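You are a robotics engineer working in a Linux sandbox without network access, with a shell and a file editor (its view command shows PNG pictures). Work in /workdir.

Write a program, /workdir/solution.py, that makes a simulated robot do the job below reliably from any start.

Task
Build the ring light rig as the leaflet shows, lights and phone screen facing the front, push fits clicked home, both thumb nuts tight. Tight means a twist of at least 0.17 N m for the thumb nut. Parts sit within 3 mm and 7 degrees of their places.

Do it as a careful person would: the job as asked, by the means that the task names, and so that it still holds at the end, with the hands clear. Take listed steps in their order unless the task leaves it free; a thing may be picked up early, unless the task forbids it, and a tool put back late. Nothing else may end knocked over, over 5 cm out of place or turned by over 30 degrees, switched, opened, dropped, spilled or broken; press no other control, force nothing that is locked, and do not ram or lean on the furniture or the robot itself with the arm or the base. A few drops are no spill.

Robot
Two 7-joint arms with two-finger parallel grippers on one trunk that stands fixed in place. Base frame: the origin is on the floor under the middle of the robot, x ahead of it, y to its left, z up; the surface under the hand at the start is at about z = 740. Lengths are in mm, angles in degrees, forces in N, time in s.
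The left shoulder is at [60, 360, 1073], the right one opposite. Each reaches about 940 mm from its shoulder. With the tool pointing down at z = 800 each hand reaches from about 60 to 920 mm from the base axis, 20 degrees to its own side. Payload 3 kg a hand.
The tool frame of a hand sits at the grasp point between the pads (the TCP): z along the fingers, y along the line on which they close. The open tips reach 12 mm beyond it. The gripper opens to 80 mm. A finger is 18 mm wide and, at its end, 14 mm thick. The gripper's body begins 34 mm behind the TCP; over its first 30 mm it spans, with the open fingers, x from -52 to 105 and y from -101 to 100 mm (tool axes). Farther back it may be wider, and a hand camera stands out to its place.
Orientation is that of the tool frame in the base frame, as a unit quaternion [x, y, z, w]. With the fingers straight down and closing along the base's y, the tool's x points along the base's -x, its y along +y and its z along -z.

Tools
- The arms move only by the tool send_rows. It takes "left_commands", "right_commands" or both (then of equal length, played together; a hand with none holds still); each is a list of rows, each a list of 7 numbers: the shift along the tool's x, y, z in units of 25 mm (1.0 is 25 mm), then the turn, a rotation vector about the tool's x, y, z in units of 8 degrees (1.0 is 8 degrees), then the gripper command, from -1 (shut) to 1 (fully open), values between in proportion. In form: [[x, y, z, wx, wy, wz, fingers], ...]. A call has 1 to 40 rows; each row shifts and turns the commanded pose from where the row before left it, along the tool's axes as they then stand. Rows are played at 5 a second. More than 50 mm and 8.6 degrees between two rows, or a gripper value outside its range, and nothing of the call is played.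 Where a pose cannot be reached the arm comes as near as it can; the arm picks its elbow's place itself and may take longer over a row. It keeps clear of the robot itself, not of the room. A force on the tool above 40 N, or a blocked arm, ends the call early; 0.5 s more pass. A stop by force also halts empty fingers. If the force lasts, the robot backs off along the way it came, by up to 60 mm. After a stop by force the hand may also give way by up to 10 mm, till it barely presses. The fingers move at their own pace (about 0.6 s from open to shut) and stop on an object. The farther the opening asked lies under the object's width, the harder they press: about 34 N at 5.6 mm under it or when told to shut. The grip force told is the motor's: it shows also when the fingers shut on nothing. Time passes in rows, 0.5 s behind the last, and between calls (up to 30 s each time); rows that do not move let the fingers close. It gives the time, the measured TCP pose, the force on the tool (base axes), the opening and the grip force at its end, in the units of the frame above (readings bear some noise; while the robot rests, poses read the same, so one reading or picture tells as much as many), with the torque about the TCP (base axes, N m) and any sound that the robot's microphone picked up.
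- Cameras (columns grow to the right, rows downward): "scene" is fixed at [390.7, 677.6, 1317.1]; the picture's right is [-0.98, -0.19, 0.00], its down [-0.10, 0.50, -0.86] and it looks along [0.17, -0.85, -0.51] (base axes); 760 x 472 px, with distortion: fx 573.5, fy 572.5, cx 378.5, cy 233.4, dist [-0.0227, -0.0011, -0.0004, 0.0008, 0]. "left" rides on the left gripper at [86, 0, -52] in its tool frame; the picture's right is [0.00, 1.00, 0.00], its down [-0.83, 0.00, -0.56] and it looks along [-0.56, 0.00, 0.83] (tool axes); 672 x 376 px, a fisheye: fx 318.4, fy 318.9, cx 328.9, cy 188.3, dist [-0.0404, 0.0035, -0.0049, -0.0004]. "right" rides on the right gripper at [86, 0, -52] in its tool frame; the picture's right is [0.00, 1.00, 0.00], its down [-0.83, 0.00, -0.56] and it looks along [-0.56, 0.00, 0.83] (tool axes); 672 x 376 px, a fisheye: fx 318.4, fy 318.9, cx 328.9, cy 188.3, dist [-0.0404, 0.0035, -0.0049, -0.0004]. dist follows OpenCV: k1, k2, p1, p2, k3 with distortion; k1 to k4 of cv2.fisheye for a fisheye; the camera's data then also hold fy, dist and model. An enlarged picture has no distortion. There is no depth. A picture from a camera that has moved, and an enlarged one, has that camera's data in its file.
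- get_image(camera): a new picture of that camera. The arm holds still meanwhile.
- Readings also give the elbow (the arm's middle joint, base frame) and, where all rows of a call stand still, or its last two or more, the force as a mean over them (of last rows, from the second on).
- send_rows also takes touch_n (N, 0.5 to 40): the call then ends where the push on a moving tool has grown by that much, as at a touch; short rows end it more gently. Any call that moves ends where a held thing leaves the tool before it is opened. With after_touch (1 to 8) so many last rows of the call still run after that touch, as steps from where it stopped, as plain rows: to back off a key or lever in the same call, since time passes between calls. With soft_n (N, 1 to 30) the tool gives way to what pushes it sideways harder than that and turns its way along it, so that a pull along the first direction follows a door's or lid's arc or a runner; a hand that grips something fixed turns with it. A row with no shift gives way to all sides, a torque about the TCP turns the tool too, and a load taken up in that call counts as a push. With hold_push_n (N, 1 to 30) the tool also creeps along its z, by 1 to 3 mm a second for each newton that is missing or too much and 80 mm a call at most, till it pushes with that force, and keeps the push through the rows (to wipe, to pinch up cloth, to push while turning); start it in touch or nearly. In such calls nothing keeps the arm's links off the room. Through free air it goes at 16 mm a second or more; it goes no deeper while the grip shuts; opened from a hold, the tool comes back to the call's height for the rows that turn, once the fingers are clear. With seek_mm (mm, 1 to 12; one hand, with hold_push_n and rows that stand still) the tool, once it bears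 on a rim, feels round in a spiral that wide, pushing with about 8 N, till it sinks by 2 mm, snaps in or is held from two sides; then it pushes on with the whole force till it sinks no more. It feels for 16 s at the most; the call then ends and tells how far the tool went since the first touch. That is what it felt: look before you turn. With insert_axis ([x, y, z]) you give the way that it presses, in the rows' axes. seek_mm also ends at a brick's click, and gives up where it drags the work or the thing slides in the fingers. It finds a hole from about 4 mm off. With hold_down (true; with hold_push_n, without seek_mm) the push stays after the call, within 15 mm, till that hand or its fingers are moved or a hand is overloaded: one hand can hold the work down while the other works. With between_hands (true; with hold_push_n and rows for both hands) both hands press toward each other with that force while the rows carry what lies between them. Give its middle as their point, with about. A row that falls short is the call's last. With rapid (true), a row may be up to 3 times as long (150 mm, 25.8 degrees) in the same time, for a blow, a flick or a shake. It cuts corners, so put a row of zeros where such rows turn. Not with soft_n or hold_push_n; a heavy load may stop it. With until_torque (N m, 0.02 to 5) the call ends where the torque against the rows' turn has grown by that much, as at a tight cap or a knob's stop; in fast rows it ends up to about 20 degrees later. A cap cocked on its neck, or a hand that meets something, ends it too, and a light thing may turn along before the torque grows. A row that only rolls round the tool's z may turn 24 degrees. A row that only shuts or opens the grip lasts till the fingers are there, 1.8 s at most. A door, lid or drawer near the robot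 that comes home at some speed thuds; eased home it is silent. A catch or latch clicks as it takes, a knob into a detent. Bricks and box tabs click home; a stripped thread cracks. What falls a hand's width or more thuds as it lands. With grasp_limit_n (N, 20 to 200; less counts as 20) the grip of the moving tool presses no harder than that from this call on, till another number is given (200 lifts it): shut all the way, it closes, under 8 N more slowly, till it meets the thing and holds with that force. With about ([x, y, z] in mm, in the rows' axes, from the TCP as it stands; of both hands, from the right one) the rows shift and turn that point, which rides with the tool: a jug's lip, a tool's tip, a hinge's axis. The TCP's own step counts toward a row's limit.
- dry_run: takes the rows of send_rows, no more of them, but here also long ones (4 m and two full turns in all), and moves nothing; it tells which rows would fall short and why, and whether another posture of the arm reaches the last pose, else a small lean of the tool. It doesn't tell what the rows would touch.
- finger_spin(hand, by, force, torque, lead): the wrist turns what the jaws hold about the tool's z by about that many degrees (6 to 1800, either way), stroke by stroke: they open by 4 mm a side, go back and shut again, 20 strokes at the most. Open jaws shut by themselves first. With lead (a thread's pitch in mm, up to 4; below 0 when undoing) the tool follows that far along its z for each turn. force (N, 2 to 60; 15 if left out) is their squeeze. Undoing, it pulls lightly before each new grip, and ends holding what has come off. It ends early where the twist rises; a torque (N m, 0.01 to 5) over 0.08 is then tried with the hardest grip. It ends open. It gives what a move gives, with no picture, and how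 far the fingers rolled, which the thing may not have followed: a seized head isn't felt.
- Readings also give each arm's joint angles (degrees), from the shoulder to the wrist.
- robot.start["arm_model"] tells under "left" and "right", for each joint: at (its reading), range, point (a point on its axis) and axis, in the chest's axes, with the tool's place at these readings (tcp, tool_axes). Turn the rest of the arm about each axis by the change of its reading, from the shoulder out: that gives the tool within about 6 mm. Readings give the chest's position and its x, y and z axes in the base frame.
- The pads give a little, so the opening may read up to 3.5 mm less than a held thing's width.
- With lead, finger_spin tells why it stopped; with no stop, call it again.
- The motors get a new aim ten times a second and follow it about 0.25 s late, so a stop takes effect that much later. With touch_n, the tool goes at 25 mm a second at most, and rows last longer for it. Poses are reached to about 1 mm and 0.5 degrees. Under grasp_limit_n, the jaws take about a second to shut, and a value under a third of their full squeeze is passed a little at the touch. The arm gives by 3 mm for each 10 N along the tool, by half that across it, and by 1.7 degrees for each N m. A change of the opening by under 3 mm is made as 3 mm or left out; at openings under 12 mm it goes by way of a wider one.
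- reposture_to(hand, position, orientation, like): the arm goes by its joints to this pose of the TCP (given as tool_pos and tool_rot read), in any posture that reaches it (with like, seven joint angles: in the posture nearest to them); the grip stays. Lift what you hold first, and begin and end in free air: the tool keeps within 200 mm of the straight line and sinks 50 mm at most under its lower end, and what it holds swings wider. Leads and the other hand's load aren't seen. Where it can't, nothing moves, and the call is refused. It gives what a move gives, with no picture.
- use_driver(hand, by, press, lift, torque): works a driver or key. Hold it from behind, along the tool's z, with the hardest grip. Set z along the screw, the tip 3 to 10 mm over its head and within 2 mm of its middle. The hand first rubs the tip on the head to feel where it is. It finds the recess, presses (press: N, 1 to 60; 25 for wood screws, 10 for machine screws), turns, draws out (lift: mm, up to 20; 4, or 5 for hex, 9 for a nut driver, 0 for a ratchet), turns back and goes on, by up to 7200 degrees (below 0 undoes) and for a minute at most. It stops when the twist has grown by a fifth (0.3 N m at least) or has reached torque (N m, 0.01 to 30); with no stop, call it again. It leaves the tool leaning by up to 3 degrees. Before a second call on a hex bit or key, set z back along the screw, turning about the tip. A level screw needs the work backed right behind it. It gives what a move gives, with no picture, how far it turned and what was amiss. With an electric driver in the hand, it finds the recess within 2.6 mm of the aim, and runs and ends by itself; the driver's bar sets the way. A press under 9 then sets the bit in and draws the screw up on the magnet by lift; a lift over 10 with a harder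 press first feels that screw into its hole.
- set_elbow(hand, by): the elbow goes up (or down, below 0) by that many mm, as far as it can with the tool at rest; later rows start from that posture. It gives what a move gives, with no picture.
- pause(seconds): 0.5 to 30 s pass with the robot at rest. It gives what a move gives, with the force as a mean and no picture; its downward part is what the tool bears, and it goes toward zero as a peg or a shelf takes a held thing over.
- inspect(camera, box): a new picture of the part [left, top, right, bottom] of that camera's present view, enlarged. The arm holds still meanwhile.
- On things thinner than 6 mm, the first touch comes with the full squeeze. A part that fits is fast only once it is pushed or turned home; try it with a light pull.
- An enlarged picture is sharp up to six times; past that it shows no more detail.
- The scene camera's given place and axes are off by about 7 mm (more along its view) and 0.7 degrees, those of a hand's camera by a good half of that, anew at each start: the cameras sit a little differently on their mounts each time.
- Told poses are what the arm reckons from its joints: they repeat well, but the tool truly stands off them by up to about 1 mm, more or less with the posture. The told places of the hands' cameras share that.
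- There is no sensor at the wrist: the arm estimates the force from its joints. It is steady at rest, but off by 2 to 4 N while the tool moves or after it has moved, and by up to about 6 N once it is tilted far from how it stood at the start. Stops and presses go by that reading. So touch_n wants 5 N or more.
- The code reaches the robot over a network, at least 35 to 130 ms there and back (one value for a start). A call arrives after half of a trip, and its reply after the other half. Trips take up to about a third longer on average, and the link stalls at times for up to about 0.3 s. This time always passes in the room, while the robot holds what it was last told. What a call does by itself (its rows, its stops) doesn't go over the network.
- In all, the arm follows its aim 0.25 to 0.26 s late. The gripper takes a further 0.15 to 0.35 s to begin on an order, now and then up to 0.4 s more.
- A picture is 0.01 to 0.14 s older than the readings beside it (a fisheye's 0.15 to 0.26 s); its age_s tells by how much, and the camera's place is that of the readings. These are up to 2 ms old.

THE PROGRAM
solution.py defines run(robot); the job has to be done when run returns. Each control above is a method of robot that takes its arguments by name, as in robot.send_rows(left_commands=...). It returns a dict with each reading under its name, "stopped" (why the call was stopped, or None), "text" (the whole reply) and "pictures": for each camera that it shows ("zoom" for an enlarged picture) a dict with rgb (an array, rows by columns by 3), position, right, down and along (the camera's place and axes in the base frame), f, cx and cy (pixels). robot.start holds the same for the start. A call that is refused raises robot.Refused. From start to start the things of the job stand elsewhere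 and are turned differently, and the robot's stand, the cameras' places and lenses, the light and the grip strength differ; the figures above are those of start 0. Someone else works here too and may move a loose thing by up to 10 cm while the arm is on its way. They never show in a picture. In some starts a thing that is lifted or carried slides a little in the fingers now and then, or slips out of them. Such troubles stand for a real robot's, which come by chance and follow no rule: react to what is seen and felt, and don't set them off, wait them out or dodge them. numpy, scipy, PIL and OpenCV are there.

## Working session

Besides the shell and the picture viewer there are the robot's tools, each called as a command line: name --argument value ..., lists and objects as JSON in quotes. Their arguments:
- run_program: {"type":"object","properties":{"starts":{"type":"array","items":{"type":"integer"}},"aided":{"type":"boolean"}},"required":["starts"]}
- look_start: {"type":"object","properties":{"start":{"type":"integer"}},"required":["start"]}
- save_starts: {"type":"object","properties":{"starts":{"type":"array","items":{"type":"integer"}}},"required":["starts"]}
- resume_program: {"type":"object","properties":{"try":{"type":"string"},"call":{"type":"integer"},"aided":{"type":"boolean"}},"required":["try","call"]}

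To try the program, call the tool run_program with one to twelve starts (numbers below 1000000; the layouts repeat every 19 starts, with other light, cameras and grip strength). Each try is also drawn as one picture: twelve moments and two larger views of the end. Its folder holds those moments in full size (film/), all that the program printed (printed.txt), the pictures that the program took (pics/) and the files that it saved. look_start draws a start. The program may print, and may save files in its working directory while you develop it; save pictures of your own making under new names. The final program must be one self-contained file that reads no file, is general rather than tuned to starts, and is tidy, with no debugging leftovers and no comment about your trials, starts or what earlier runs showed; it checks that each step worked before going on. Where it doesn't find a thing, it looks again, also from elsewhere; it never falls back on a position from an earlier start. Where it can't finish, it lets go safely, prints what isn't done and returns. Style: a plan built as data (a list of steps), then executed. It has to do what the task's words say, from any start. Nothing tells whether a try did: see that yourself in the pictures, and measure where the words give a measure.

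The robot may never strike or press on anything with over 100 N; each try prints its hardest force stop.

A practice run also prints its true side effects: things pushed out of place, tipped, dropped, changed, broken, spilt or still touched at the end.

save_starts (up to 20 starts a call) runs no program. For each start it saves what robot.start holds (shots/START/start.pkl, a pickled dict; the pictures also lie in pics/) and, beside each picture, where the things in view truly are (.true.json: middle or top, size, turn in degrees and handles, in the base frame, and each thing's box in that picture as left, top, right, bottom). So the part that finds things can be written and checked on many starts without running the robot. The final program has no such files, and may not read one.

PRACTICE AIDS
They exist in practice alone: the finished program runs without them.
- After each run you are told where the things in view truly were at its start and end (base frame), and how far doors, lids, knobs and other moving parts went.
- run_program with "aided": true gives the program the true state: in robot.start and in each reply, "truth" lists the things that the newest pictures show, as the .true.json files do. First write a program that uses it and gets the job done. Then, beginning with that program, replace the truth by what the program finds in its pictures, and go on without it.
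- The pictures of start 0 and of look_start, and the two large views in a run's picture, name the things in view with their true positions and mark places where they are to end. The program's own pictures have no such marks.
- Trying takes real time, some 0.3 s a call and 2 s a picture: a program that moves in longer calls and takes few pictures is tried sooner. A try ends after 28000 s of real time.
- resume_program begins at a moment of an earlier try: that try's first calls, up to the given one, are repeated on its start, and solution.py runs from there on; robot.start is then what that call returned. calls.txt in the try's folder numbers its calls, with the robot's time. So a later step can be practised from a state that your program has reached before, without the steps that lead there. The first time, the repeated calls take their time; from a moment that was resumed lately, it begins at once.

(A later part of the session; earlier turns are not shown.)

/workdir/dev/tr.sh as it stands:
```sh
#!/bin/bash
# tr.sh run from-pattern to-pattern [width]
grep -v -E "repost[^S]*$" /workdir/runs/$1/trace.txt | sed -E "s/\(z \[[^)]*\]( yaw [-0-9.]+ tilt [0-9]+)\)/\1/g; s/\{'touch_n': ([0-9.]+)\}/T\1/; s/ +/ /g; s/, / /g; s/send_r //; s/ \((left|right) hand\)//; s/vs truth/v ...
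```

run_program --starts '[38,39,40,41,42,43,44,45,46,49,50,55]' --aided true

```text
start 38: the program ran to its end; ended at 1495 s after 673 calls; force stops 0; side effects: none; picture: runs/032_start38/film.png
truly, at the start (base frame, mm): weighted base middle [657.0, -228.0, 761.0], turned 176.0 degrees; cross bar middle [736.0, 108.0, 756.0], turned 96.0 degrees; microphone holder middle [618.0, 104.0, 756.0], turned 28.0 degrees; fill light middle [469.0, 69.0, 766.0], turned -107.0 degrees; pink phone middle [807.0, -416.0, 823.0], turned -121.0 degrees; square column middle [486.0, -412.0, 802.0], turned -116.0 degrees; thumb nut middle [513.0, -171.0, 748.0], turned -102.0 degrees; thumb nut middle [471.0, -267.0, 748.0], turned 29.0 degrees; microphone middle [811.0, -160.0, 751.0], turned -176.0 degrees; foam windshield middle [590.0, -104.0, 758.0], turned 126.0 degrees; ring light middle [603.0, -602.0, 752.0], turned -56.0 degrees; phone cradle middle [638.0, -390.0, 753.0], turned 110.0 degrees; phone rest middle [807.0, -416.0, 755.0], turned -121.0 degrees
truly, at the end (base frame, mm): weighted base middle [660.0, -200.0, 761.0], turned -120.0 degrees; cross bar middle [648.0, -193.0, 865.0], turned -119.0 degrees; microphone holder middle [717.0, -119.0, 878.0], turned -119.0 degrees; fill light middle [617.0, -296.0, 888.0], turned -120.0 degrees; pink phone middle [622.0, -179.0, 959.0], turned -119.0 degrees; square column middle [669.0, -205.0, 822.0], turned -120.0 degrees; thumb nut middle [634.0, -266.0, 876.0], turned -107.0 degrees; thumb nut middle [703.0, -144.0, 876.0], turned 27.0 degrees; microphone middle [729.0, -97.0, 904.0], turned 124.0 degrees; foam windshield middle [729.0, -96.0, 936.0], turned 90.0 degrees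; ring light middle [669.0, -205.0, 955.0], turned -120.0 degrees; phone cradle middle [623.0, -179.0, 889.0], turned 60.0 degrees
The rig is built.

start 39: the program ran to its end; ended at 1532 s after 748 calls; force stops 0; side effects: none; picture: runs/032_start39/film.png
truly, at the start (base frame, mm): weighted base middle [706.0, -244.0, 761.0], turned 64.0 degrees; cross bar middle [702.0, -45.0, 756.0], turned 177.0 degrees; microphone holder middle [451.0, -159.0, 756.0], turned -106.0 degrees; fill light middle [499.0, 124.0, 766.0], turned -102.0 degrees; pink phone middle [676.0, -448.0, 823.0], turned -61.0 degrees; square column middle [573.0, -419.0, 802.0], turned -123.0 degrees; thumb nut middle [552.0, -213.0, 748.0], turned 33.0 degrees; thumb nut middle [555.0, -323.0, 748.0], turned -131.0 degrees; microphone middle [473.0, 12.0, 751.0], turned 21.0 degrees; foam windshield middle [769.0, 124.0, 758.0], turned -164.0 degrees; ring light middle [741.0, -602.0, 752.0], turned -90.0 degrees; phone cradle middle [515.0, -550.0, 753.0], turned -62.0 degrees; phone rest middle [676.0, -448.0, 755.0], turned -61.0 degrees
truly, at the end (base frame, mm): weighted base middle [731.0, -229.0, 761.0], turned -105.0 degrees; cross bar middle [717.0, -226.0, 865.0], turned -105.0 degrees; microphone holder middle [765.0, -136.0, 878.0], turned -104.0 degrees; fill light middle [713.0, -333.0, 888.0], turned -105.0 degrees; pink phone middle [689.0, -218.0, 959.0], turned -104.0 degrees; square column middle [740.0, -232.0, 822.0], turned -104.0 degrees; thumb nut middle [758.0, -164.0, 876.0], turned 54.0 degrees; thumb nut middle [722.0, -300.0, 876.0], turned -96.0 degrees; microphone middle [771.0, -112.0, 904.0], turned 130.0 degrees;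 foam windshield middle [771.0, -112.0, 936.0], turned 103.0 degrees; ring light middle [740.0, -232.0, 955.0], turned -105.0 degrees; phone cradle middle [689.0, -219.0, 889.0], turned 76.0 degrees
microphone holder: the microphone holder sits askew
the fingers shut to 34 mm and did not find the foam windshield
phone: the phone does not sit in the fingers as planned
The rig is built.

start 40: the program ran to its end; ended at 659 s after 391 calls; force stops 0; side effects: none; picture: runs/032_start40/film.png
truly, at the start (base frame, mm): weighted base middle [674.0, -246.0, 761.0], turned 179.0 degrees; cross bar middle [687.0, 94.0, 756.0], turned 106.0 degrees; microphone holder middle [564.0, -358.0, 756.0], turned -7.0 degrees; fill light middle [516.0, 88.0, 766.0], turned -154.0 degrees; pink phone middle [718.0, -420.0, 823.0], turned -66.0 degrees; square column middle [478.0, -417.0, 802.0], turned -86.0 degrees; thumb nut middle [539.0, -226.0, 748.0], turned -50.0 degrees; thumb nut middle [428.0, -228.0, 748.0], turned -82.0 degrees; microphone middle [733.0, -116.0, 751.0], turned -47.0 degrees; foam windshield middle [558.0, -114.0, 758.0], turned 12.0 degrees; ring light middle [603.0, -592.0, 752.0], turned -88.0 degrees; phone cradle middle [425.0, -525.0, 753.0], turned 1.0 degrees; phone rest middle [718.0, -420.0, 755.0], turned -66.0 degrees
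truly, at the end (base frame, mm): weighted base middle [736.0, -253.0, 761.0], turned -103.0 degrees; cross bar middle [723.0, -249.0, 892.0], turned -103.0 degrees; microphone holder middle [564.0, -358.0, 756.0], turned -7.0 degrees; fill light middle [516.0, 88.0, 766.0], turned -154.0 degrees; pink phone middle [718.0, -419.0, 823.0], turned -66.0 degrees; square column middle [746.0, -256.0, 822.0], turned -103.0 degrees; thumb nut middle [539.0, -226.0, 748.0], turned -50.0 degrees; thumb nut middle [428.0, -228.0, 748.0], turned -82.0 degrees; microphone middle [733.0, -116.0, 751.0], turned -47.0 degrees; foam windshield middle [558.0, -114.0, 758.0], turned 12.0 degrees; ring light middle [603.0, -592.0, 752.0], turned -88.0 degrees; phone cradle middle [425.0, -525.0, 753.0], turned 1.0 degrees
cross bar: the cross bar sits askew
cross bar: the cross bar sits askew
cross bar: the cross bar sits askew
cross bar: the cross bar sits askew
cross bar: the cross bar sits askew
cross bar: the cross bar sits askew
cross bar: the cross bar sits askew
cross bar: the cross bar sits askew
Not done: cross bar, microphone holder, fill light, first thumb nut, second thumb nut, first thumb nut, microphone, foam windshield, ring light, phone cradle, phone, hands clear

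start 41: the program ran to its end; ended at 1464 s after 692 calls; force stops 0; side effects: none; picture: runs/032_start41/film.png
truly, at the start (base frame, mm): weighted base middle [750.0, -257.0, 761.0], turned -74.0 degrees; cross bar middle [804.0, 95.0, 756.0], turned 91.0 degrees; microphone holder middle [547.0, -122.0, 756.0], turned 48.0 degrees; fill light middle [643.0, 71.0, 766.0], turned 6.0 degrees; pink phone middle [778.0, -444.0, 823.0], turned -79.0 degrees; square column middle [487.0, -346.0, 802.0], turned -65.0 degrees; thumb nut middle [653.0, -94.0, 748.0], turned -8.0 degrees; thumb nut middle [540.0, -261.0, 748.0], turned -155.0 degrees; microphone middle [502.0, -8.0, 751.0], turned -51.0 degrees; foam windshield middle [706.0, 227.0, 758.0], turned -140.0 degrees; ring light middle [683.0, -593.0, 752.0], turned -90.0 degrees; phone cradle middle [673.0, -424.0, 753.0], turned 21.0 degrees; phone rest middle [778.0, -444.0, 755.0], turned -79.0 degrees
truly, at the end (base frame, mm): weighted base middle [715.0, -235.0, 761.0], turned -105.0 degrees; cross bar middle [701.0, -231.0, 865.0], turned -105.0 degrees; microphone holder middle [751.0, -142.0, 878.0], turned -105.0 degrees; fill light middle [696.0, -338.0, 888.0], turned -105.0 degrees; pink phone middle [673.0, -224.0, 959.0], turned -102.0 degrees; square column middle [725.0, -238.0, 822.0], turned -15.0 degrees; thumb nut middle [743.0, -170.0, 876.0], turned -39.0 degrees; thumb nut middle [706.0, -305.0, 876.0], turned -130.0 degrees; microphone middle [757.0, -118.0, 904.0], turned -161.0 degrees; foam windshield middle [757.0, -118.0, 936.0], turned 132.0 degrees; ring light middle [725.0, -238.0, 955.0], turned -106.0 degrees; phone cradle middle [674.0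, -224.0, 889.0], turned 78.0 degrees
fill light: the fill light sits askew
The rig is built.

start 42: the program ran to its end; ended at 1564 s after 736 calls; force stops 0; side effects: none; picture: runs/032_start42/film.png
truly, at the start (base frame, mm): weighted base middle [790.0, -125.0, 761.0], turned -53.0 degrees; cross bar middle [862.0, 161.0, 756.0], turned 66.0 degrees; microphone holder middle [686.0, 77.0, 756.0], turned -5.0 degrees; fill light middle [646.0, 215.0, 766.0], turned -107.0 degrees; pink phone middle [892.0, -324.0, 823.0], turned -77.0 degrees; square column middle [726.0, -287.0, 802.0], turned -80.0 degrees; thumb nut middle [577.0, -108.0, 748.0], turned -80.0 degrees; thumb nut middle [627.0, -257.0, 748.0], turned 15.0 degrees; microphone middle [568.0, 155.0, 751.0], turned 36.0 degrees; foam windshield middle [582.0, 48.0, 758.0], turned -155.0 degrees; ring light middle [837.0, -510.0, 752.0], turned -80.0 degrees; phone cradle middle [563.0, -478.0, 753.0], turned -108.0 degrees
truly, at the end (base frame, mm): weighted base middle [710.0, -69.0, 761.0], turned -105.0 degrees; cross bar middle [696.0, -65.0, 865.0], turned -106.0 degrees; microphone holder middle [746.0, 24.0, 878.0], turned -106.0 degrees; fill light middle [691.0, -172.0, 888.0], turned -105.0 degrees; pink phone middle [668.0, -57.0, 959.0], turned -108.0 degrees; square column middle [719.0, -72.0, 822.0], turned -105.0 degrees; thumb nut middle [738.0, -4.0, 876.0], turned -54.0 degrees; thumb nut middle [700.0, -139.0, 876.0], turned 125.0 degrees; microphone middle [753.0, 48.0, 904.0], turned 137.0 degrees; foam windshield middle [752.0, 48.0, 936.0], turned -138.0 degrees; ring light middle [719.0, -72.0, 955.0], turned -105.0 degrees; phone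 cradle middle [669.0, -58.0, 889.0], turned 73.0 degrees
microphone: the microphone slipped out of the fingers
microphone: the right camera finds no place to look from
microphone: the microphone slipped out of the fingers
the fingers shut to 33 mm and did not find the foam windshield
The rig is built.

start 43: the program ran to its end; ended at 1452 s after 682 calls; force stops 0; side effects: none; picture: runs/032_start43/film.png
truly, at the start (base frame, mm): weighted base middle [627.0, -161.0, 761.0], turned -96.0 degrees; cross bar middle [713.0, 151.0, 756.0], turned -89.0 degrees; microphone holder middle [492.0, -71.0, 756.0], turned 65.0 degrees; fill light middle [568.0, 115.0, 766.0], turned -1.0 degrees; pink phone middle [630.0, -342.0, 823.0], turned -66.0 degrees; square column middle [451.0, -309.0, 802.0], turned -119.0 degrees; thumb nut middle [511.0, -285.0, 748.0], turned 36.0 degrees; thumb nut middle [460.0, -199.0, 748.0], turned 17.0 degrees; microphone middle [847.0, 17.0, 751.0], turned -104.0 degrees; foam windshield middle [620.0, 6.0, 758.0], turned 170.0 degrees; ring light middle [676.0, -547.0, 752.0], turned -76.0 degrees; phone cradle middle [735.0, -342.0, 753.0], turned 108.0 degrees; phone rest middle [630.0, -342.0, 755.0], turned -66.0 degrees
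truly, at the end (base frame, mm): weighted base middle [684.0, -100.0, 761.0], turned -120.0 degrees; cross bar middle [672.0, -93.0, 865.0], turned -120.0 degrees; microphone holder middle [743.0, -20.0, 878.0], turned -120.0 degrees; fill light middle [640.0, -195.0, 888.0], turned -120.0 degrees; pink phone middle [646.0, -79.0, 959.0], turned -121.0 degrees; square column middle [693.0, -105.0, 822.0], turned -120.0 degrees; thumb nut middle [728.0, -45.0, 876.0], turned 53.0 degrees; thumb nut middle [657.0, -166.0, 876.0], turned 42.0 degrees; microphone middle [755.0, 2.0, 904.0], turned 159.0 degrees; foam windshield middle [755.0, 2.0, 936.0], turned 145.0 degrees; ring light middle [693.0, -105.0, 955.0], turned -120.0 degrees; phone cradle middle [647.0, -79.0, 889.0], turned 60.0 degrees
The rig is built.

start 44: the program ran to its end; ended at 2233 s after 936 calls; force stops 0; side effects: none; picture: runs/032_start44/film.png
truly, at the start (base frame, mm): weighted base middle [511.0, -158.0, 761.0], turned 79.0 degrees; cross bar middle [690.0, 64.0, 756.0], turned 89.0 degrees; microphone holder middle [463.0, 141.0, 756.0], turned 7.0 degrees; fill light middle [363.0, 167.0, 766.0], turned -99.0 degrees; pink phone middle [592.0, -354.0, 823.0], turned -95.0 degrees; square column middle [492.0, -310.0, 802.0], turned -69.0 degrees; thumb nut middle [346.0, -192.0, 748.0], turned 120.0 degrees; thumb nut middle [346.0, -266.0, 748.0], turned 35.0 degrees; microphone middle [361.0, -59.0, 751.0], turned -145.0 degrees; foam windshield middle [556.0, 23.0, 758.0], turned 168.0 degrees; ring light middle [567.0, -500.0, 752.0], turned -90.0 degrees; phone cradle middle [396.0, -432.0, 753.0], turned 122.0 degrees; phone rest middle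 [592.0, -354.0, 755.0], turned -95.0 degrees
truly, at the end (base frame, mm): weighted base middle [576.0, -169.0, 761.0], turned -121.0 degrees; cross bar middle [564.0, -162.0, 866.0], turned -121.0 degrees; microphone holder middle [636.0, -90.0, 878.0], turned -121.0 degrees; fill light middle [531.0, -264.0, 888.0], turned -121.0 degrees; pink phone middle [594.0, -352.0, 823.0], turned -94.0 degrees; square column middle [585.0, -174.0, 822.0], turned -31.0 degrees; thumb nut middle [548.0, -234.0, 876.0], turned 109.0 degrees; thumb nut middle [620.0, -114.0, 876.0], turned 67.0 degrees; microphone middle [649.0, -68.0, 904.0], turned -62.0 degrees; foam windshield middle [649.0, -68.0, 936.0], turned -53.0 degrees; ring light middle [372.0, -466.0, 766.0], turned -156.0 degrees; phone cradle middle [408.0, -418.0, 753.0], turned 119.0 degrees; phone rest middle [594.0, -352.0, 755.0], turned -94.0 degrees
foam windshield: the foam windshield sits askew
the fingers shut to 0 mm and did not find the ring light
ring light: the ring light is not on the column
ring light: not found: ring light, phone, phone cradle
ring light: not found: ring light, phone cradle
ring light: not found: ring light, phone cradle
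ring light: not found: ring light, phone cradle
ring light: not found: ring light, phone cradle
ring light: not found: ring light, phone cradle
ring light: not found: ring light, phone cradle
Not done: ring light, phone cradle, phone, hands clear

start 45: the program ran to its end; ended at 1412 s after 637 calls; force stops 0; side effects: none; picture: runs/032_start45/film.png
truly, at the start (base frame, mm): weighted base middle [675.0, -222.0, 761.0], turned -12.0 degrees; cross bar middle [739.0, 40.0, 756.0], turned -99.0 degrees; microphone holder middle [575.0, 59.0, 756.0], turned -6.0 degrees; fill light middle [413.0, 58.0, 766.0], turned -88.0 degrees; pink phone middle [662.0, -425.0, 823.0], turned -127.0 degrees; square column middle [481.0, -305.0, 802.0], turned -107.0 degrees; thumb nut middle [426.0, -212.0, 748.0], turned -75.0 degrees; thumb nut middle [435.0, -377.0, 748.0], turned 138.0 degrees; microphone middle [506.0, -135.0, 751.0], turned 171.0 degrees; foam windshield middle [479.0, -30.0, 758.0], turned 32.0 degrees; ring light middle [627.0, -604.0, 752.0], turned -106.0 degrees; phone cradle middle [382.0, -465.0, 753.0], turned 82.0 degrees; phone rest middle [662.0, -425.0, 755.0], turned -127.0 degrees
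truly, at the end (base frame, mm): weighted base middle [635.0, -90.0, 761.0], turned -90.0 degrees; cross bar middle [621.0, -90.0, 865.0], turned -90.0 degrees; microphone holder middle [645.0, 9.0, 878.0], turned -90.0 degrees; fill light middle [645.0, -194.0, 888.0], turned -91.0 degrees; pink phone middle [593.0, -90.0, 959.0], turned -89.0 degrees; square column middle [645.0, -90.0, 822.0], turned -90.0 degrees; thumb nut middle [645.0, -20.0, 876.0], turned -31.0 degrees; thumb nut middle [645.0, -160.0, 876.0], turned 151.0 degrees; microphone middle [644.0, 34.0, 904.0], turned 61.0 degrees; foam windshield middle [644.0, 34.0, 936.0], turned 31.0 degrees; ring light middle [645.0, -90.0, 955.0], turned -90.0 degrees; phone cradle middle [593.0, -90.0, 889.0], turned 91.0 degrees
The rig is built.

start 46: the program ran to its end; ended at 1381 s after 650 calls; force stops 0; side effects: none; picture: runs/032_start46/film.png
truly, at the start (base frame, mm): weighted base middle [736.0, -107.0, 761.0], turned 4.0 degrees; cross bar middle [740.0, 171.0, 756.0], turned -91.0 degrees; microphone holder middle [564.0, -215.0, 756.0], turned -110.0 degrees; fill light middle [479.0, 213.0, 766.0], turned -49.0 degrees; pink phone middle [698.0, -334.0, 823.0], turned -112.0 degrees; square column middle [444.0, -226.0, 802.0], turned -52.0 degrees; thumb nut middle [524.0, -113.0, 748.0], turned -35.0 degrees; thumb nut middle [460.0, -107.0, 748.0], turned -73.0 degrees; microphone middle [527.0, 120.0, 751.0], turned -43.0 degrees; foam windshield middle [522.0, -8.0, 758.0], turned 142.0 degrees; ring light middle [696.0, -502.0, 752.0], turned -95.0 degrees; phone cradle middle [522.0, -315.0, 753.0], turned 172.0 degrees; phone rest middle [698.0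, -334.0, 755.0], turned -112.0 degrees; leaflet middle [987.0, -191.0, 873.0], turned -90.0 degrees
truly, at the end (base frame, mm): weighted base middle [710.0, -102.0, 761.0], turned -106.0 degrees; cross bar middle [696.0, -98.0, 865.0], turned -106.0 degrees; microphone holder middle [747.0, -10.0, 878.0], turned -106.0 degrees; fill light middle [690.0, -205.0, 888.0], turned -107.0 degrees; pink phone middle [668.0, -90.0, 959.0], turned -107.0 degrees; square column middle [720.0, -105.0, 822.0], turned -15.0 degrees; thumb nut middle [739.0, -38.0, 876.0], turned -18.0 degrees; thumb nut middle [699.0, -172.0, 876.0], turned -56.0 degrees; microphone middle [754.0, 15.0, 904.0], turned -168.0 degrees; foam windshield middle [754.0, 15.0, 936.0], turned 74.0 degrees; ring light middle [719.0, -105.0, 955.0], turned -105.0 degrees; phone cradle middle [669.0, -90.0, 889.0], turned 74.0 degrees
The rig is built.

start 49: the program ran to its end; ended at 1585 s after 673 calls; force stops 0; side effects: none; picture: runs/032_start49/film.png
truly, at the start (base frame, mm): weighted base middle [819.0, -212.0, 761.0], turned 114.0 degrees; cross bar middle [722.0, 3.0, 756.0], turned -178.0 degrees; microphone holder middle [652.0, -240.0, 756.0], turned -17.0 degrees; fill light middle [501.0, 36.0, 766.0], turned 64.0 degrees; pink phone middle [800.0, -438.0, 823.0], turned -80.0 degrees; square column middle [487.0, -337.0, 802.0], turned -98.0 degrees; thumb nut middle [524.0, -135.0, 748.0], turned -36.0 degrees; thumb nut middle [498.0, -225.0, 748.0], turned 169.0 degrees; microphone middle [640.0, -135.0, 751.0], turned -116.0 degrees; foam windshield middle [509.0, -77.0, 758.0], turned -165.0 degrees; ring light middle [723.0, -611.0, 752.0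], turned -83.0 degrees; phone cradle middle [631.0, -446.0, 753.0], turned 141.0 degrees; phone rest middle [800.0, -438.0, 755.0], turned -80.0 degrees
truly, at the end (base frame, mm): weighted base middle [794.0, -180.0, 761.0], turned -60.0 degrees; cross bar middle [782.0, -187.0, 865.0], turned -60.0 degrees; microphone holder middle [753.0, -89.0, 878.0], turned -60.0 degrees; fill light middle [855.0, -265.0, 888.0], turned -60.0 degrees; pink phone middle [757.0, -202.0, 959.0], turned -59.0 degrees; square column middle [803.0, -175.0, 822.0], turned -60.0 degrees; thumb nut middle [768.0, -115.0, 876.0], turned -59.0 degrees; thumb nut middle [838.0, -236.0, 876.0], turned -124.0 degrees; microphone middle [740.0, -68.0, 904.0], turned 91.0 degrees; foam windshield middle [740.0, -68.0, 936.0], turned -178.0 degrees; ring light middle [803.0, -175.0, 955.0], turned -60.0 degrees; phone cradle middle [758.0, -201.0, 889.0], turned 121.0 degrees
the fingers shut to 0 mm and did not find the first thumb nut
The rig is built.

start 50: the program ran to its end; ended at 1473 s after 684 calls; force stops 0; side effects: none; picture: runs/032_start50/film.png
truly, at the start (base frame, mm): weighted base middle [516.0, -74.0, 761.0], turned -9.0 degrees; cross bar middle [630.0, 204.0, 756.0], turned 83.0 degrees; microphone holder middle [546.0, -215.0, 756.0], turned -1.0 degrees; fill light middle [338.0, 144.0, 766.0], turned -90.0 degrees; pink phone middle [662.0, -272.0, 823.0], turned -53.0 degrees; square column middle [428.0, -262.0, 802.0], turned -63.0 degrees; thumb nut middle [383.0, -18.0, 748.0], turned 11.0 degrees; thumb nut middle [366.0, -229.0, 748.0], turned 27.0 degrees; microphone middle [492.0, 82.0, 751.0], turned -20.0 degrees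; foam windshield middle [520.0, 230.0, 758.0], turned -62.0 degrees; ring light middle [582.0, -489.0, 752.0], turned -90.0 degrees; phone cradle middle [431.0, -340.0, 753.0], turned 30.0 degrees; phone rest middle [662.0, -272.0, 755.0], turned -53.0 degrees; leaflet middle [854.0, -83.0, 873.0], turned -89.0 degrees
truly, at the end (base frame, mm): weighted base middle [606.0, -81.0, 761.0], turned -91.0 degrees; cross bar middle [592.0, -81.0, 865.0], turned -91.0 degrees; microphone holder middle [617.0, 18.0, 878.0], turned -91.0 degrees; fill light middle [614.0, -185.0, 888.0], turned -91.0 degrees; pink phone middle [564.0, -81.0, 959.0], turned -92.0 degrees; square column middle [616.0, -81.0, 822.0], turned -91.0 degrees; thumb nut middle [617.0, -11.0, 876.0], turned 52.0 degrees; thumb nut middle [615.0, -151.0, 876.0], turned 59.0 degrees; microphone middle [617.0, 43.0, 904.0], turned -171.0 degrees; foam windshield middle [617.0, 43.0, 936.0], turned -129.0 degrees; ring light middle [616.0, -81.0, 955.0], turned -91.0 degrees; phone cradle middle [564.0, -80.0, 889.0], turned 88.0 degrees
the fingers shut to 34 mm and did not find the foam windshield
The rig is built.

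start 55: the program ran to its end; ended at 1461 s after 661 calls; force stops 0; side effects: none; picture: runs/032_start55/film.png
truly, at the start (base frame, mm): weighted base middle [545.0, -118.0, 761.0], turned 86.0 degrees; cross bar middle [704.0, 265.0, 756.0], turned 146.0 degrees; microphone holder middle [452.0, 57.0, 756.0], turned 133.0 degrees; fill light middle [425.0, 263.0, 766.0], turned -94.0 degrees; pink phone middle [724.0, -281.0, 823.0], turned -108.0 degrees; square column middle [543.0, -254.0, 802.0], turned -102.0 degrees; thumb nut middle [406.0, -71.0, 748.0], turned -32.0 degrees; thumb nut middle [401.0, -134.0, 748.0], turned -11.0 degrees; microphone middle [735.0, -140.0, 751.0], turned -170.0 degrees; foam windshield middle [739.0, -14.0, 758.0], turned 132.0 degrees; ring light middle [664.0, -460.0, 752.0], turned -89.0 degrees; phone cradle middle [438.0, -299.0, 753.0], turned 25.0 degrees; phone rest middle [724.0, -281.0, 755.0], turned -108.0 degrees; leaflet middle [918.0, -149.0, 873.0], turned -95.0 degrees
truly, at the end (base frame, mm): weighted base middle [551.0, -90.0, 761.0], turned -120.0 degrees; cross bar middle [539.0, -82.0, 865.0], turned -121.0 degrees; microphone holder middle [610.0, -9.0, 878.0], turned -120.0 degrees; fill light middle [506.0, -184.0, 888.0], turned -120.0 degrees; pink phone middle [514.0, -67.0, 959.0], turned -121.0 degrees; square column middle [560.0, -95.0, 822.0], turned -120.0 degrees; thumb nut middle [524.0, -155.0, 876.0], turned -20.0 degrees; thumb nut middle [595.0, -34.0, 876.0], turned -4.0 degrees; microphone middle [622.0, 12.0, 904.0], turned -62.0 degrees; foam windshield middle [622.0, 13.0, 936.0], turned 124.0 degrees; ring light middle [559.0, -95.0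, 955.0], turned -120.0 degrees; phone cradle middle [514.0, -68.0, 889.0], turned 59.0 degrees
The rig is built.
```

```bash
cd /workdir; dev/tr.sh 032_start40 "step 4" "xxxx" 175 | head -64
```

```text
[82] ===== step 4 cross bar (cpu 164)
[82] route right 1.1 grasp [-30. 0. 16.] [ 0.3 0. -1. ] w36
[87] r 1 -> [677.0 41.3 823.0] F[0.6 -1.6 -0.1] M[0.21 0.3 -0.01] w51.8/0
[89] #9 locate: cross bar [688.1 93.3 755.5] vs [ 1.1 -0.7 -0.5] yaw 106.0 tilt 0
[90] r 4 T8.0 -> [672.8 57.7 755.6] F[-0.5 -1.6 0.5] M[0.23 0.1 0.21] w51.8/0
[91] r 1 -> [672.7 57.6 755.6] F[0.3 -1.9 0.6] M[0.32 0.19 0.15] w35.5/34
[92] r 4 -> [673.1 58.1 795.8] F[0.2 -1.0 -3.4] M[0.18 0.23 -0.2] w35.5/34
[102] #10 fit [0.64 0.62] [0.64 0.58]: cross bar [ 726.3 -249.4 929.2] vs [0.3 0.6 0.2] yaw -105.0 tilt 0; column [ 749.7 -257.4 822. ] vs [-0.3 -0.4 0. ] yaw -105.0 tilt 0
[102] facing [0.77 0.5 ]
[102] cross bar off [-1.5 -1.3 63.5 0. 0.3 0.8]
[103] r 3 T8.0 -> [758.0 -230.0 907.0] F[0.2 -0.7 0.4] M[-0.29 0.07 0.05] w35.5/34
[105] r 1 T8.0 -> [758.9 -230.1 906.1] F[0.0 0.7 1.1] M[-0.46 0.17 -0.03] w35.5/35
[110] #11 fit [0.61 0.62] [0.61 0.58]: cross bar [ 727.6 -250.7 906.3] vs [0.6 0.3 0.3] yaw -106.0 tilt 1; column [ 749.9 -257.4 821.7] vs [-0.1 -0.4 -0.3] yaw -105.0 tilt 0
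[110] facing [0.69 0.38]
[110] cross bar off [ 0.1 0.3 41.1 0.2 -1.2 0.5]
[111] r 1 T8.0 -> [758.2 -231.0 902.2] F[1.0 0.2 1.8] M[-0.43 0.26 0.07] w35.8/34
[113] r 1 T8.0 -> [759.0 -230.4 902.5] F[0.0 -0.3 0.0] M[-0.35 0.08 0.04] w35.5/34
[115] r 35 T8.0 -> [758.1 -229.5 894.9] F[-0.6 0.9 -1.2] M[-0.1 0.23 0.02] w35.8/34 STOP row 8: touch
[115] on the rim [-0.7 -0.8 29.1 -0.2 -0.2 -0.1]
[116] r 1 {'hold_push_n': 8.0 'seek_mm': 3 'insert_axis': [-0.24503017366819088 -0.002297025157733655 0.9695127320812039]} -> [757.2 -229.1 888.6] F[1.1 0.0 -1.0] M[0.08 0.16 
[116] lowered [-0.5 -1.1 23.3 0. -1.3 1.2]
[117] r 23 T14 -> [757.4 -229.1 888.5] F[-1.7 -0.7 0.0] M[0.04 0.1 0.36] w35.8/34 STOP row 8: touch
[117] pushed [-0.6 -0.8 23.3 0.1 -1.3 1.2]
[118] r 1 -> [757.3 -229.1 888.5] F[0.0 -0.8 -0.5] M[0.03 0.15 0.1] w47.7/0
[119] r 5 -> [761.9 -214.0 946.0] F[0.0 -0.3 -2.6] M[0.03 -0.11 -0.14] w47.7/0
[124] #12 fit [0.23 0.56] [0.23 0.61]: cross bar [ 727.2 -249.8 890.1] vs [ 0.2 0.2 -1.9] yaw -105.0 tilt 7; column [ 749.4 -257.4 822.5] vs [-0.6 -0.4 0.5] yaw -105.0 tilt 0
[124] #13 fit [0.58 0.57] [0.58 0.6 ]: cross bar [ 727. -249.6 891.7] vs [ 0. 0.4 -0.3] yaw -105.0 tilt 7; column [ 750.1 -257.8 821.8] vs [ 0.1 -0.8 -0.2] yaw -105.0 tilt 0
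[124] cross bar sits [ 0. -1. 26.4 0.4 -7.3 1.8]
[124] PRINT cross bar: the cross bar sits askew
[124] route right 0.2 grasp [-28. 0. 7.] [ 0. 0. -1.] w36
[126] r 1 -> [759.2 -221.8 949.1] F[1.0 -0.1 -1.6] M[0.08 0.23 0.01] w51.8/0
[128] #14 locate: cross bar [ 726.4 -250.1 891.7] vs [-0.6 -0.1 -0.3] yaw -105.0 tilt 7
[129] r 4 T8.0 -> [757.0 -230.5 879.5] F[0.4 0.0 0.3] M[-0.06 0.13 0.02] w51.8/0
[130] r 1 -> [756.8 -230.3 879.7] F[-0.8 0.5 0.2] M[0.01 0.13 0.02] w35.8/34
[131] r 5 -> [757.1 -231.2 919.2] F[-0.1 -0.1 -4.0] M[0.01 0.01 -0.3] w35.8/34
[138] #15 fit [0.62 0.63] [0.62 0.64]: cross bar [ 727.1 -250.7 929.6] vs [ 0.1 0.3 -0.4] yaw -105.0 tilt 0; column [ 749.7 -257.2 821.8] vs [-0.3 -0.2 -0.2] yaw -105.0 tilt 0
[138] facing [0.66 0.38]
[138] cross bar off [-0.5 0.1 64.3 0.2 0. 0.1]
[139] r 4 T8.0 -> [757.3 -231.2 897.5] F[0.0 0.1 1.5] M[-0.37 0.28 0.31] w35.8/34
[144] #16 fit [0.63 0.64] [0.63 0.65]: cross bar [ 726.7 -250.8 906.5] vs [ 0.7 0.2 -0.5] yaw -105.0 tilt 1; column [ 750.1 -257.4 821.4] vs [ 0.1 -0.4 -0.6] yaw -105.0 tilt 0
[144] facing [0.52 0.3 ]
[144] cross bar off [ 0.1 -0.5 41.5 -0. -1.1 -0.2]
[145] r 1 T8.0 -> [758.1 -230.8 892.9] F[0.1 0.6 0.9] M[-0.43 0.16 0.08] w35.8/34
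[147] r 35 T8.0 -> [757.4 -230.8 886.3] F[-0.1 1.6 -1.5] M[-0.07 0.11 0.18] w35.8/34 STOP row 9: touch
[147] on the rim [-0.2 -0.1 30.1 -0.1 -0.3 -0.1]
[148] r 1 {'hold_push_n': 8.0 'seek_mm': 3 'insert_axis': [0.0018425591893396845 -0.0008616095073227182 0.9999979313002051]} -> [756.7 -230.2 879.9] F[1.3 0.1 0.4] M[0.07 0.15
[148] lowered [-0.4 -0.7 24.3 0.2 -1.6 0.2]
[149] r 22 T14 -> [756.8 -230.2 879.8] F[0.3 0.0 0.1] M[0.03 0.16 -0.02] w35.8/34 STOP row 10: touch
[149] pushed [-0.4 -0.6 24.3 0.3 -1.7 0.2]
[150] r 1 -> [756.8 -230.2 879.7] F[0.7 0.0 -0.4] M[0.07 0.14 0.0] w47.7/0
[151] r 5 -> [756.8 -229.6 938.9] F[-1.3 0.1 -2.4] M[-0.11 0.02 0.04] w47.7/0
[156] #17 fit [0.25 0.55] [0.32 0.56]: cross bar [ 727.6 -249.9 893.1] vs [ 0.6 -0.9 1.1] yaw -105.0 tilt 7; column [ 749.8 -258.1 820.5] vs [-0.2 -1.1 -1.5] yaw -105.0 tilt 0
[156] #18 fit [0.61 0.56] [0.61 0.57]: cross bar [ 726.8 -249.4 891.6] vs [-0.2 -0.4 -0.4] yaw -105.0 tilt 7; column [ 750.7 -258.1 821.3] vs [ 0.7 -1.1 -0.7] yaw -105.0 tilt 
[156] cross bar sits [-0.1 -1.9 26.7 0. -7.3 1.9]
[156] PRINT cross bar: the cross bar sits askew
[159] route right 0.2 grasp [-28. 0. 7.] [ 0. 0. -1.] w36
[161] r 1 -> [759.6 -221.4 949.2] F[0.0 0.0 -0.7] M[0.04 0.08 -0.08] w51.8/0
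[163] #19 locate: cross bar [ 726.5 -249.8 891.6] vs [-0.5 -0.8 -0.4] yaw -105.0 tilt 7
[164] r 4 T8.0 -> [756.9 -230.6 878.7] F[0.0 0.1 -0.7] M[0.07 0.16 -0.07] w51.8/0
[165] r 1 -> [756.7 -230.2 879.0] F[-0.4 0.6 -0.2] M[0.03 0.11 -0.13] w35.8/34
[166] r 4 -> [756.6 -230.7 919.8] F[-0.1 -0.7 -4.5] M[0.15 -0.07 -0.35] w35.8/34
[174] #20 fit [0.61 0.64] [0.61 0.64]: cross bar [ 727.5 -251.1 930. ] vs [ 0.5 -0.1 0. ] yaw -105.0 tilt 0; column [ 749.3 -257.2 821.8] vs [-0.7 -0.2 -0.2] yaw -105.0 tilt 0
[174] facing [0.62 0.37]
[174] cross bar off [-0.3 0.9 64.7 0.4 -0. 0.2]
```

```bash
cd /workdir && ls && wc -l src/*.py && cat dev/tr.sh dev/ov.sh
```

```text
dev
mstates
pics
runs
shots
solution.py
src
start0
states
    31 src/00_header.py
   220 src/10_geometry.py
   183 src/20_parts.py
   177 src/30_views.py
   233 src/35_finding.py
   164 src/40_kinematics.py
   206 src/50_cell.py
   335 src/60_planning.py
   291 src/65_looking.py
   568 src/70_skills.py
    75 src/80_plan.py
  2483 total
#!/bin/bash
# tr.sh run from-pattern to-pattern [width]
grep -v -E "repost[^S]*$" /workdir/runs/$1/trace.txt | sed -E "s/\(z \[[^)]*\]( yaw [-0-9.]+ tilt [0-9]+)\)/\1/g; s/\{'touch_n': ([0-9.]+)\}/T\1/; s/ +/ /g; s/, / /g; s/send_r //; s/ \((left|right) hand\)//; s/vs truth/vs/g; s/ t[0-9]+\]/]/" | awk -v a="$2" -v b="$3" '$0~a{p=1} b!=""&&$0~b{p=0} p' | cut -c1-${4:-200}
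#!/bin/bash
# ov.sh run : overview of a trace
grep -E "=====|PRINT|route|base at|HEARD (pop|thud)|REFUSED|sits|left the tool|force on the tool (is|was|rose)|blocked" /workdir/runs/$1/trace.txt | sed -E "s/ +/ /g; s/, / /g; s/\(cpu [0-9]+\)//; s/ t[0-9]+\]/]/" | grep -v "base at" | cut -c1-${2:-130}
```

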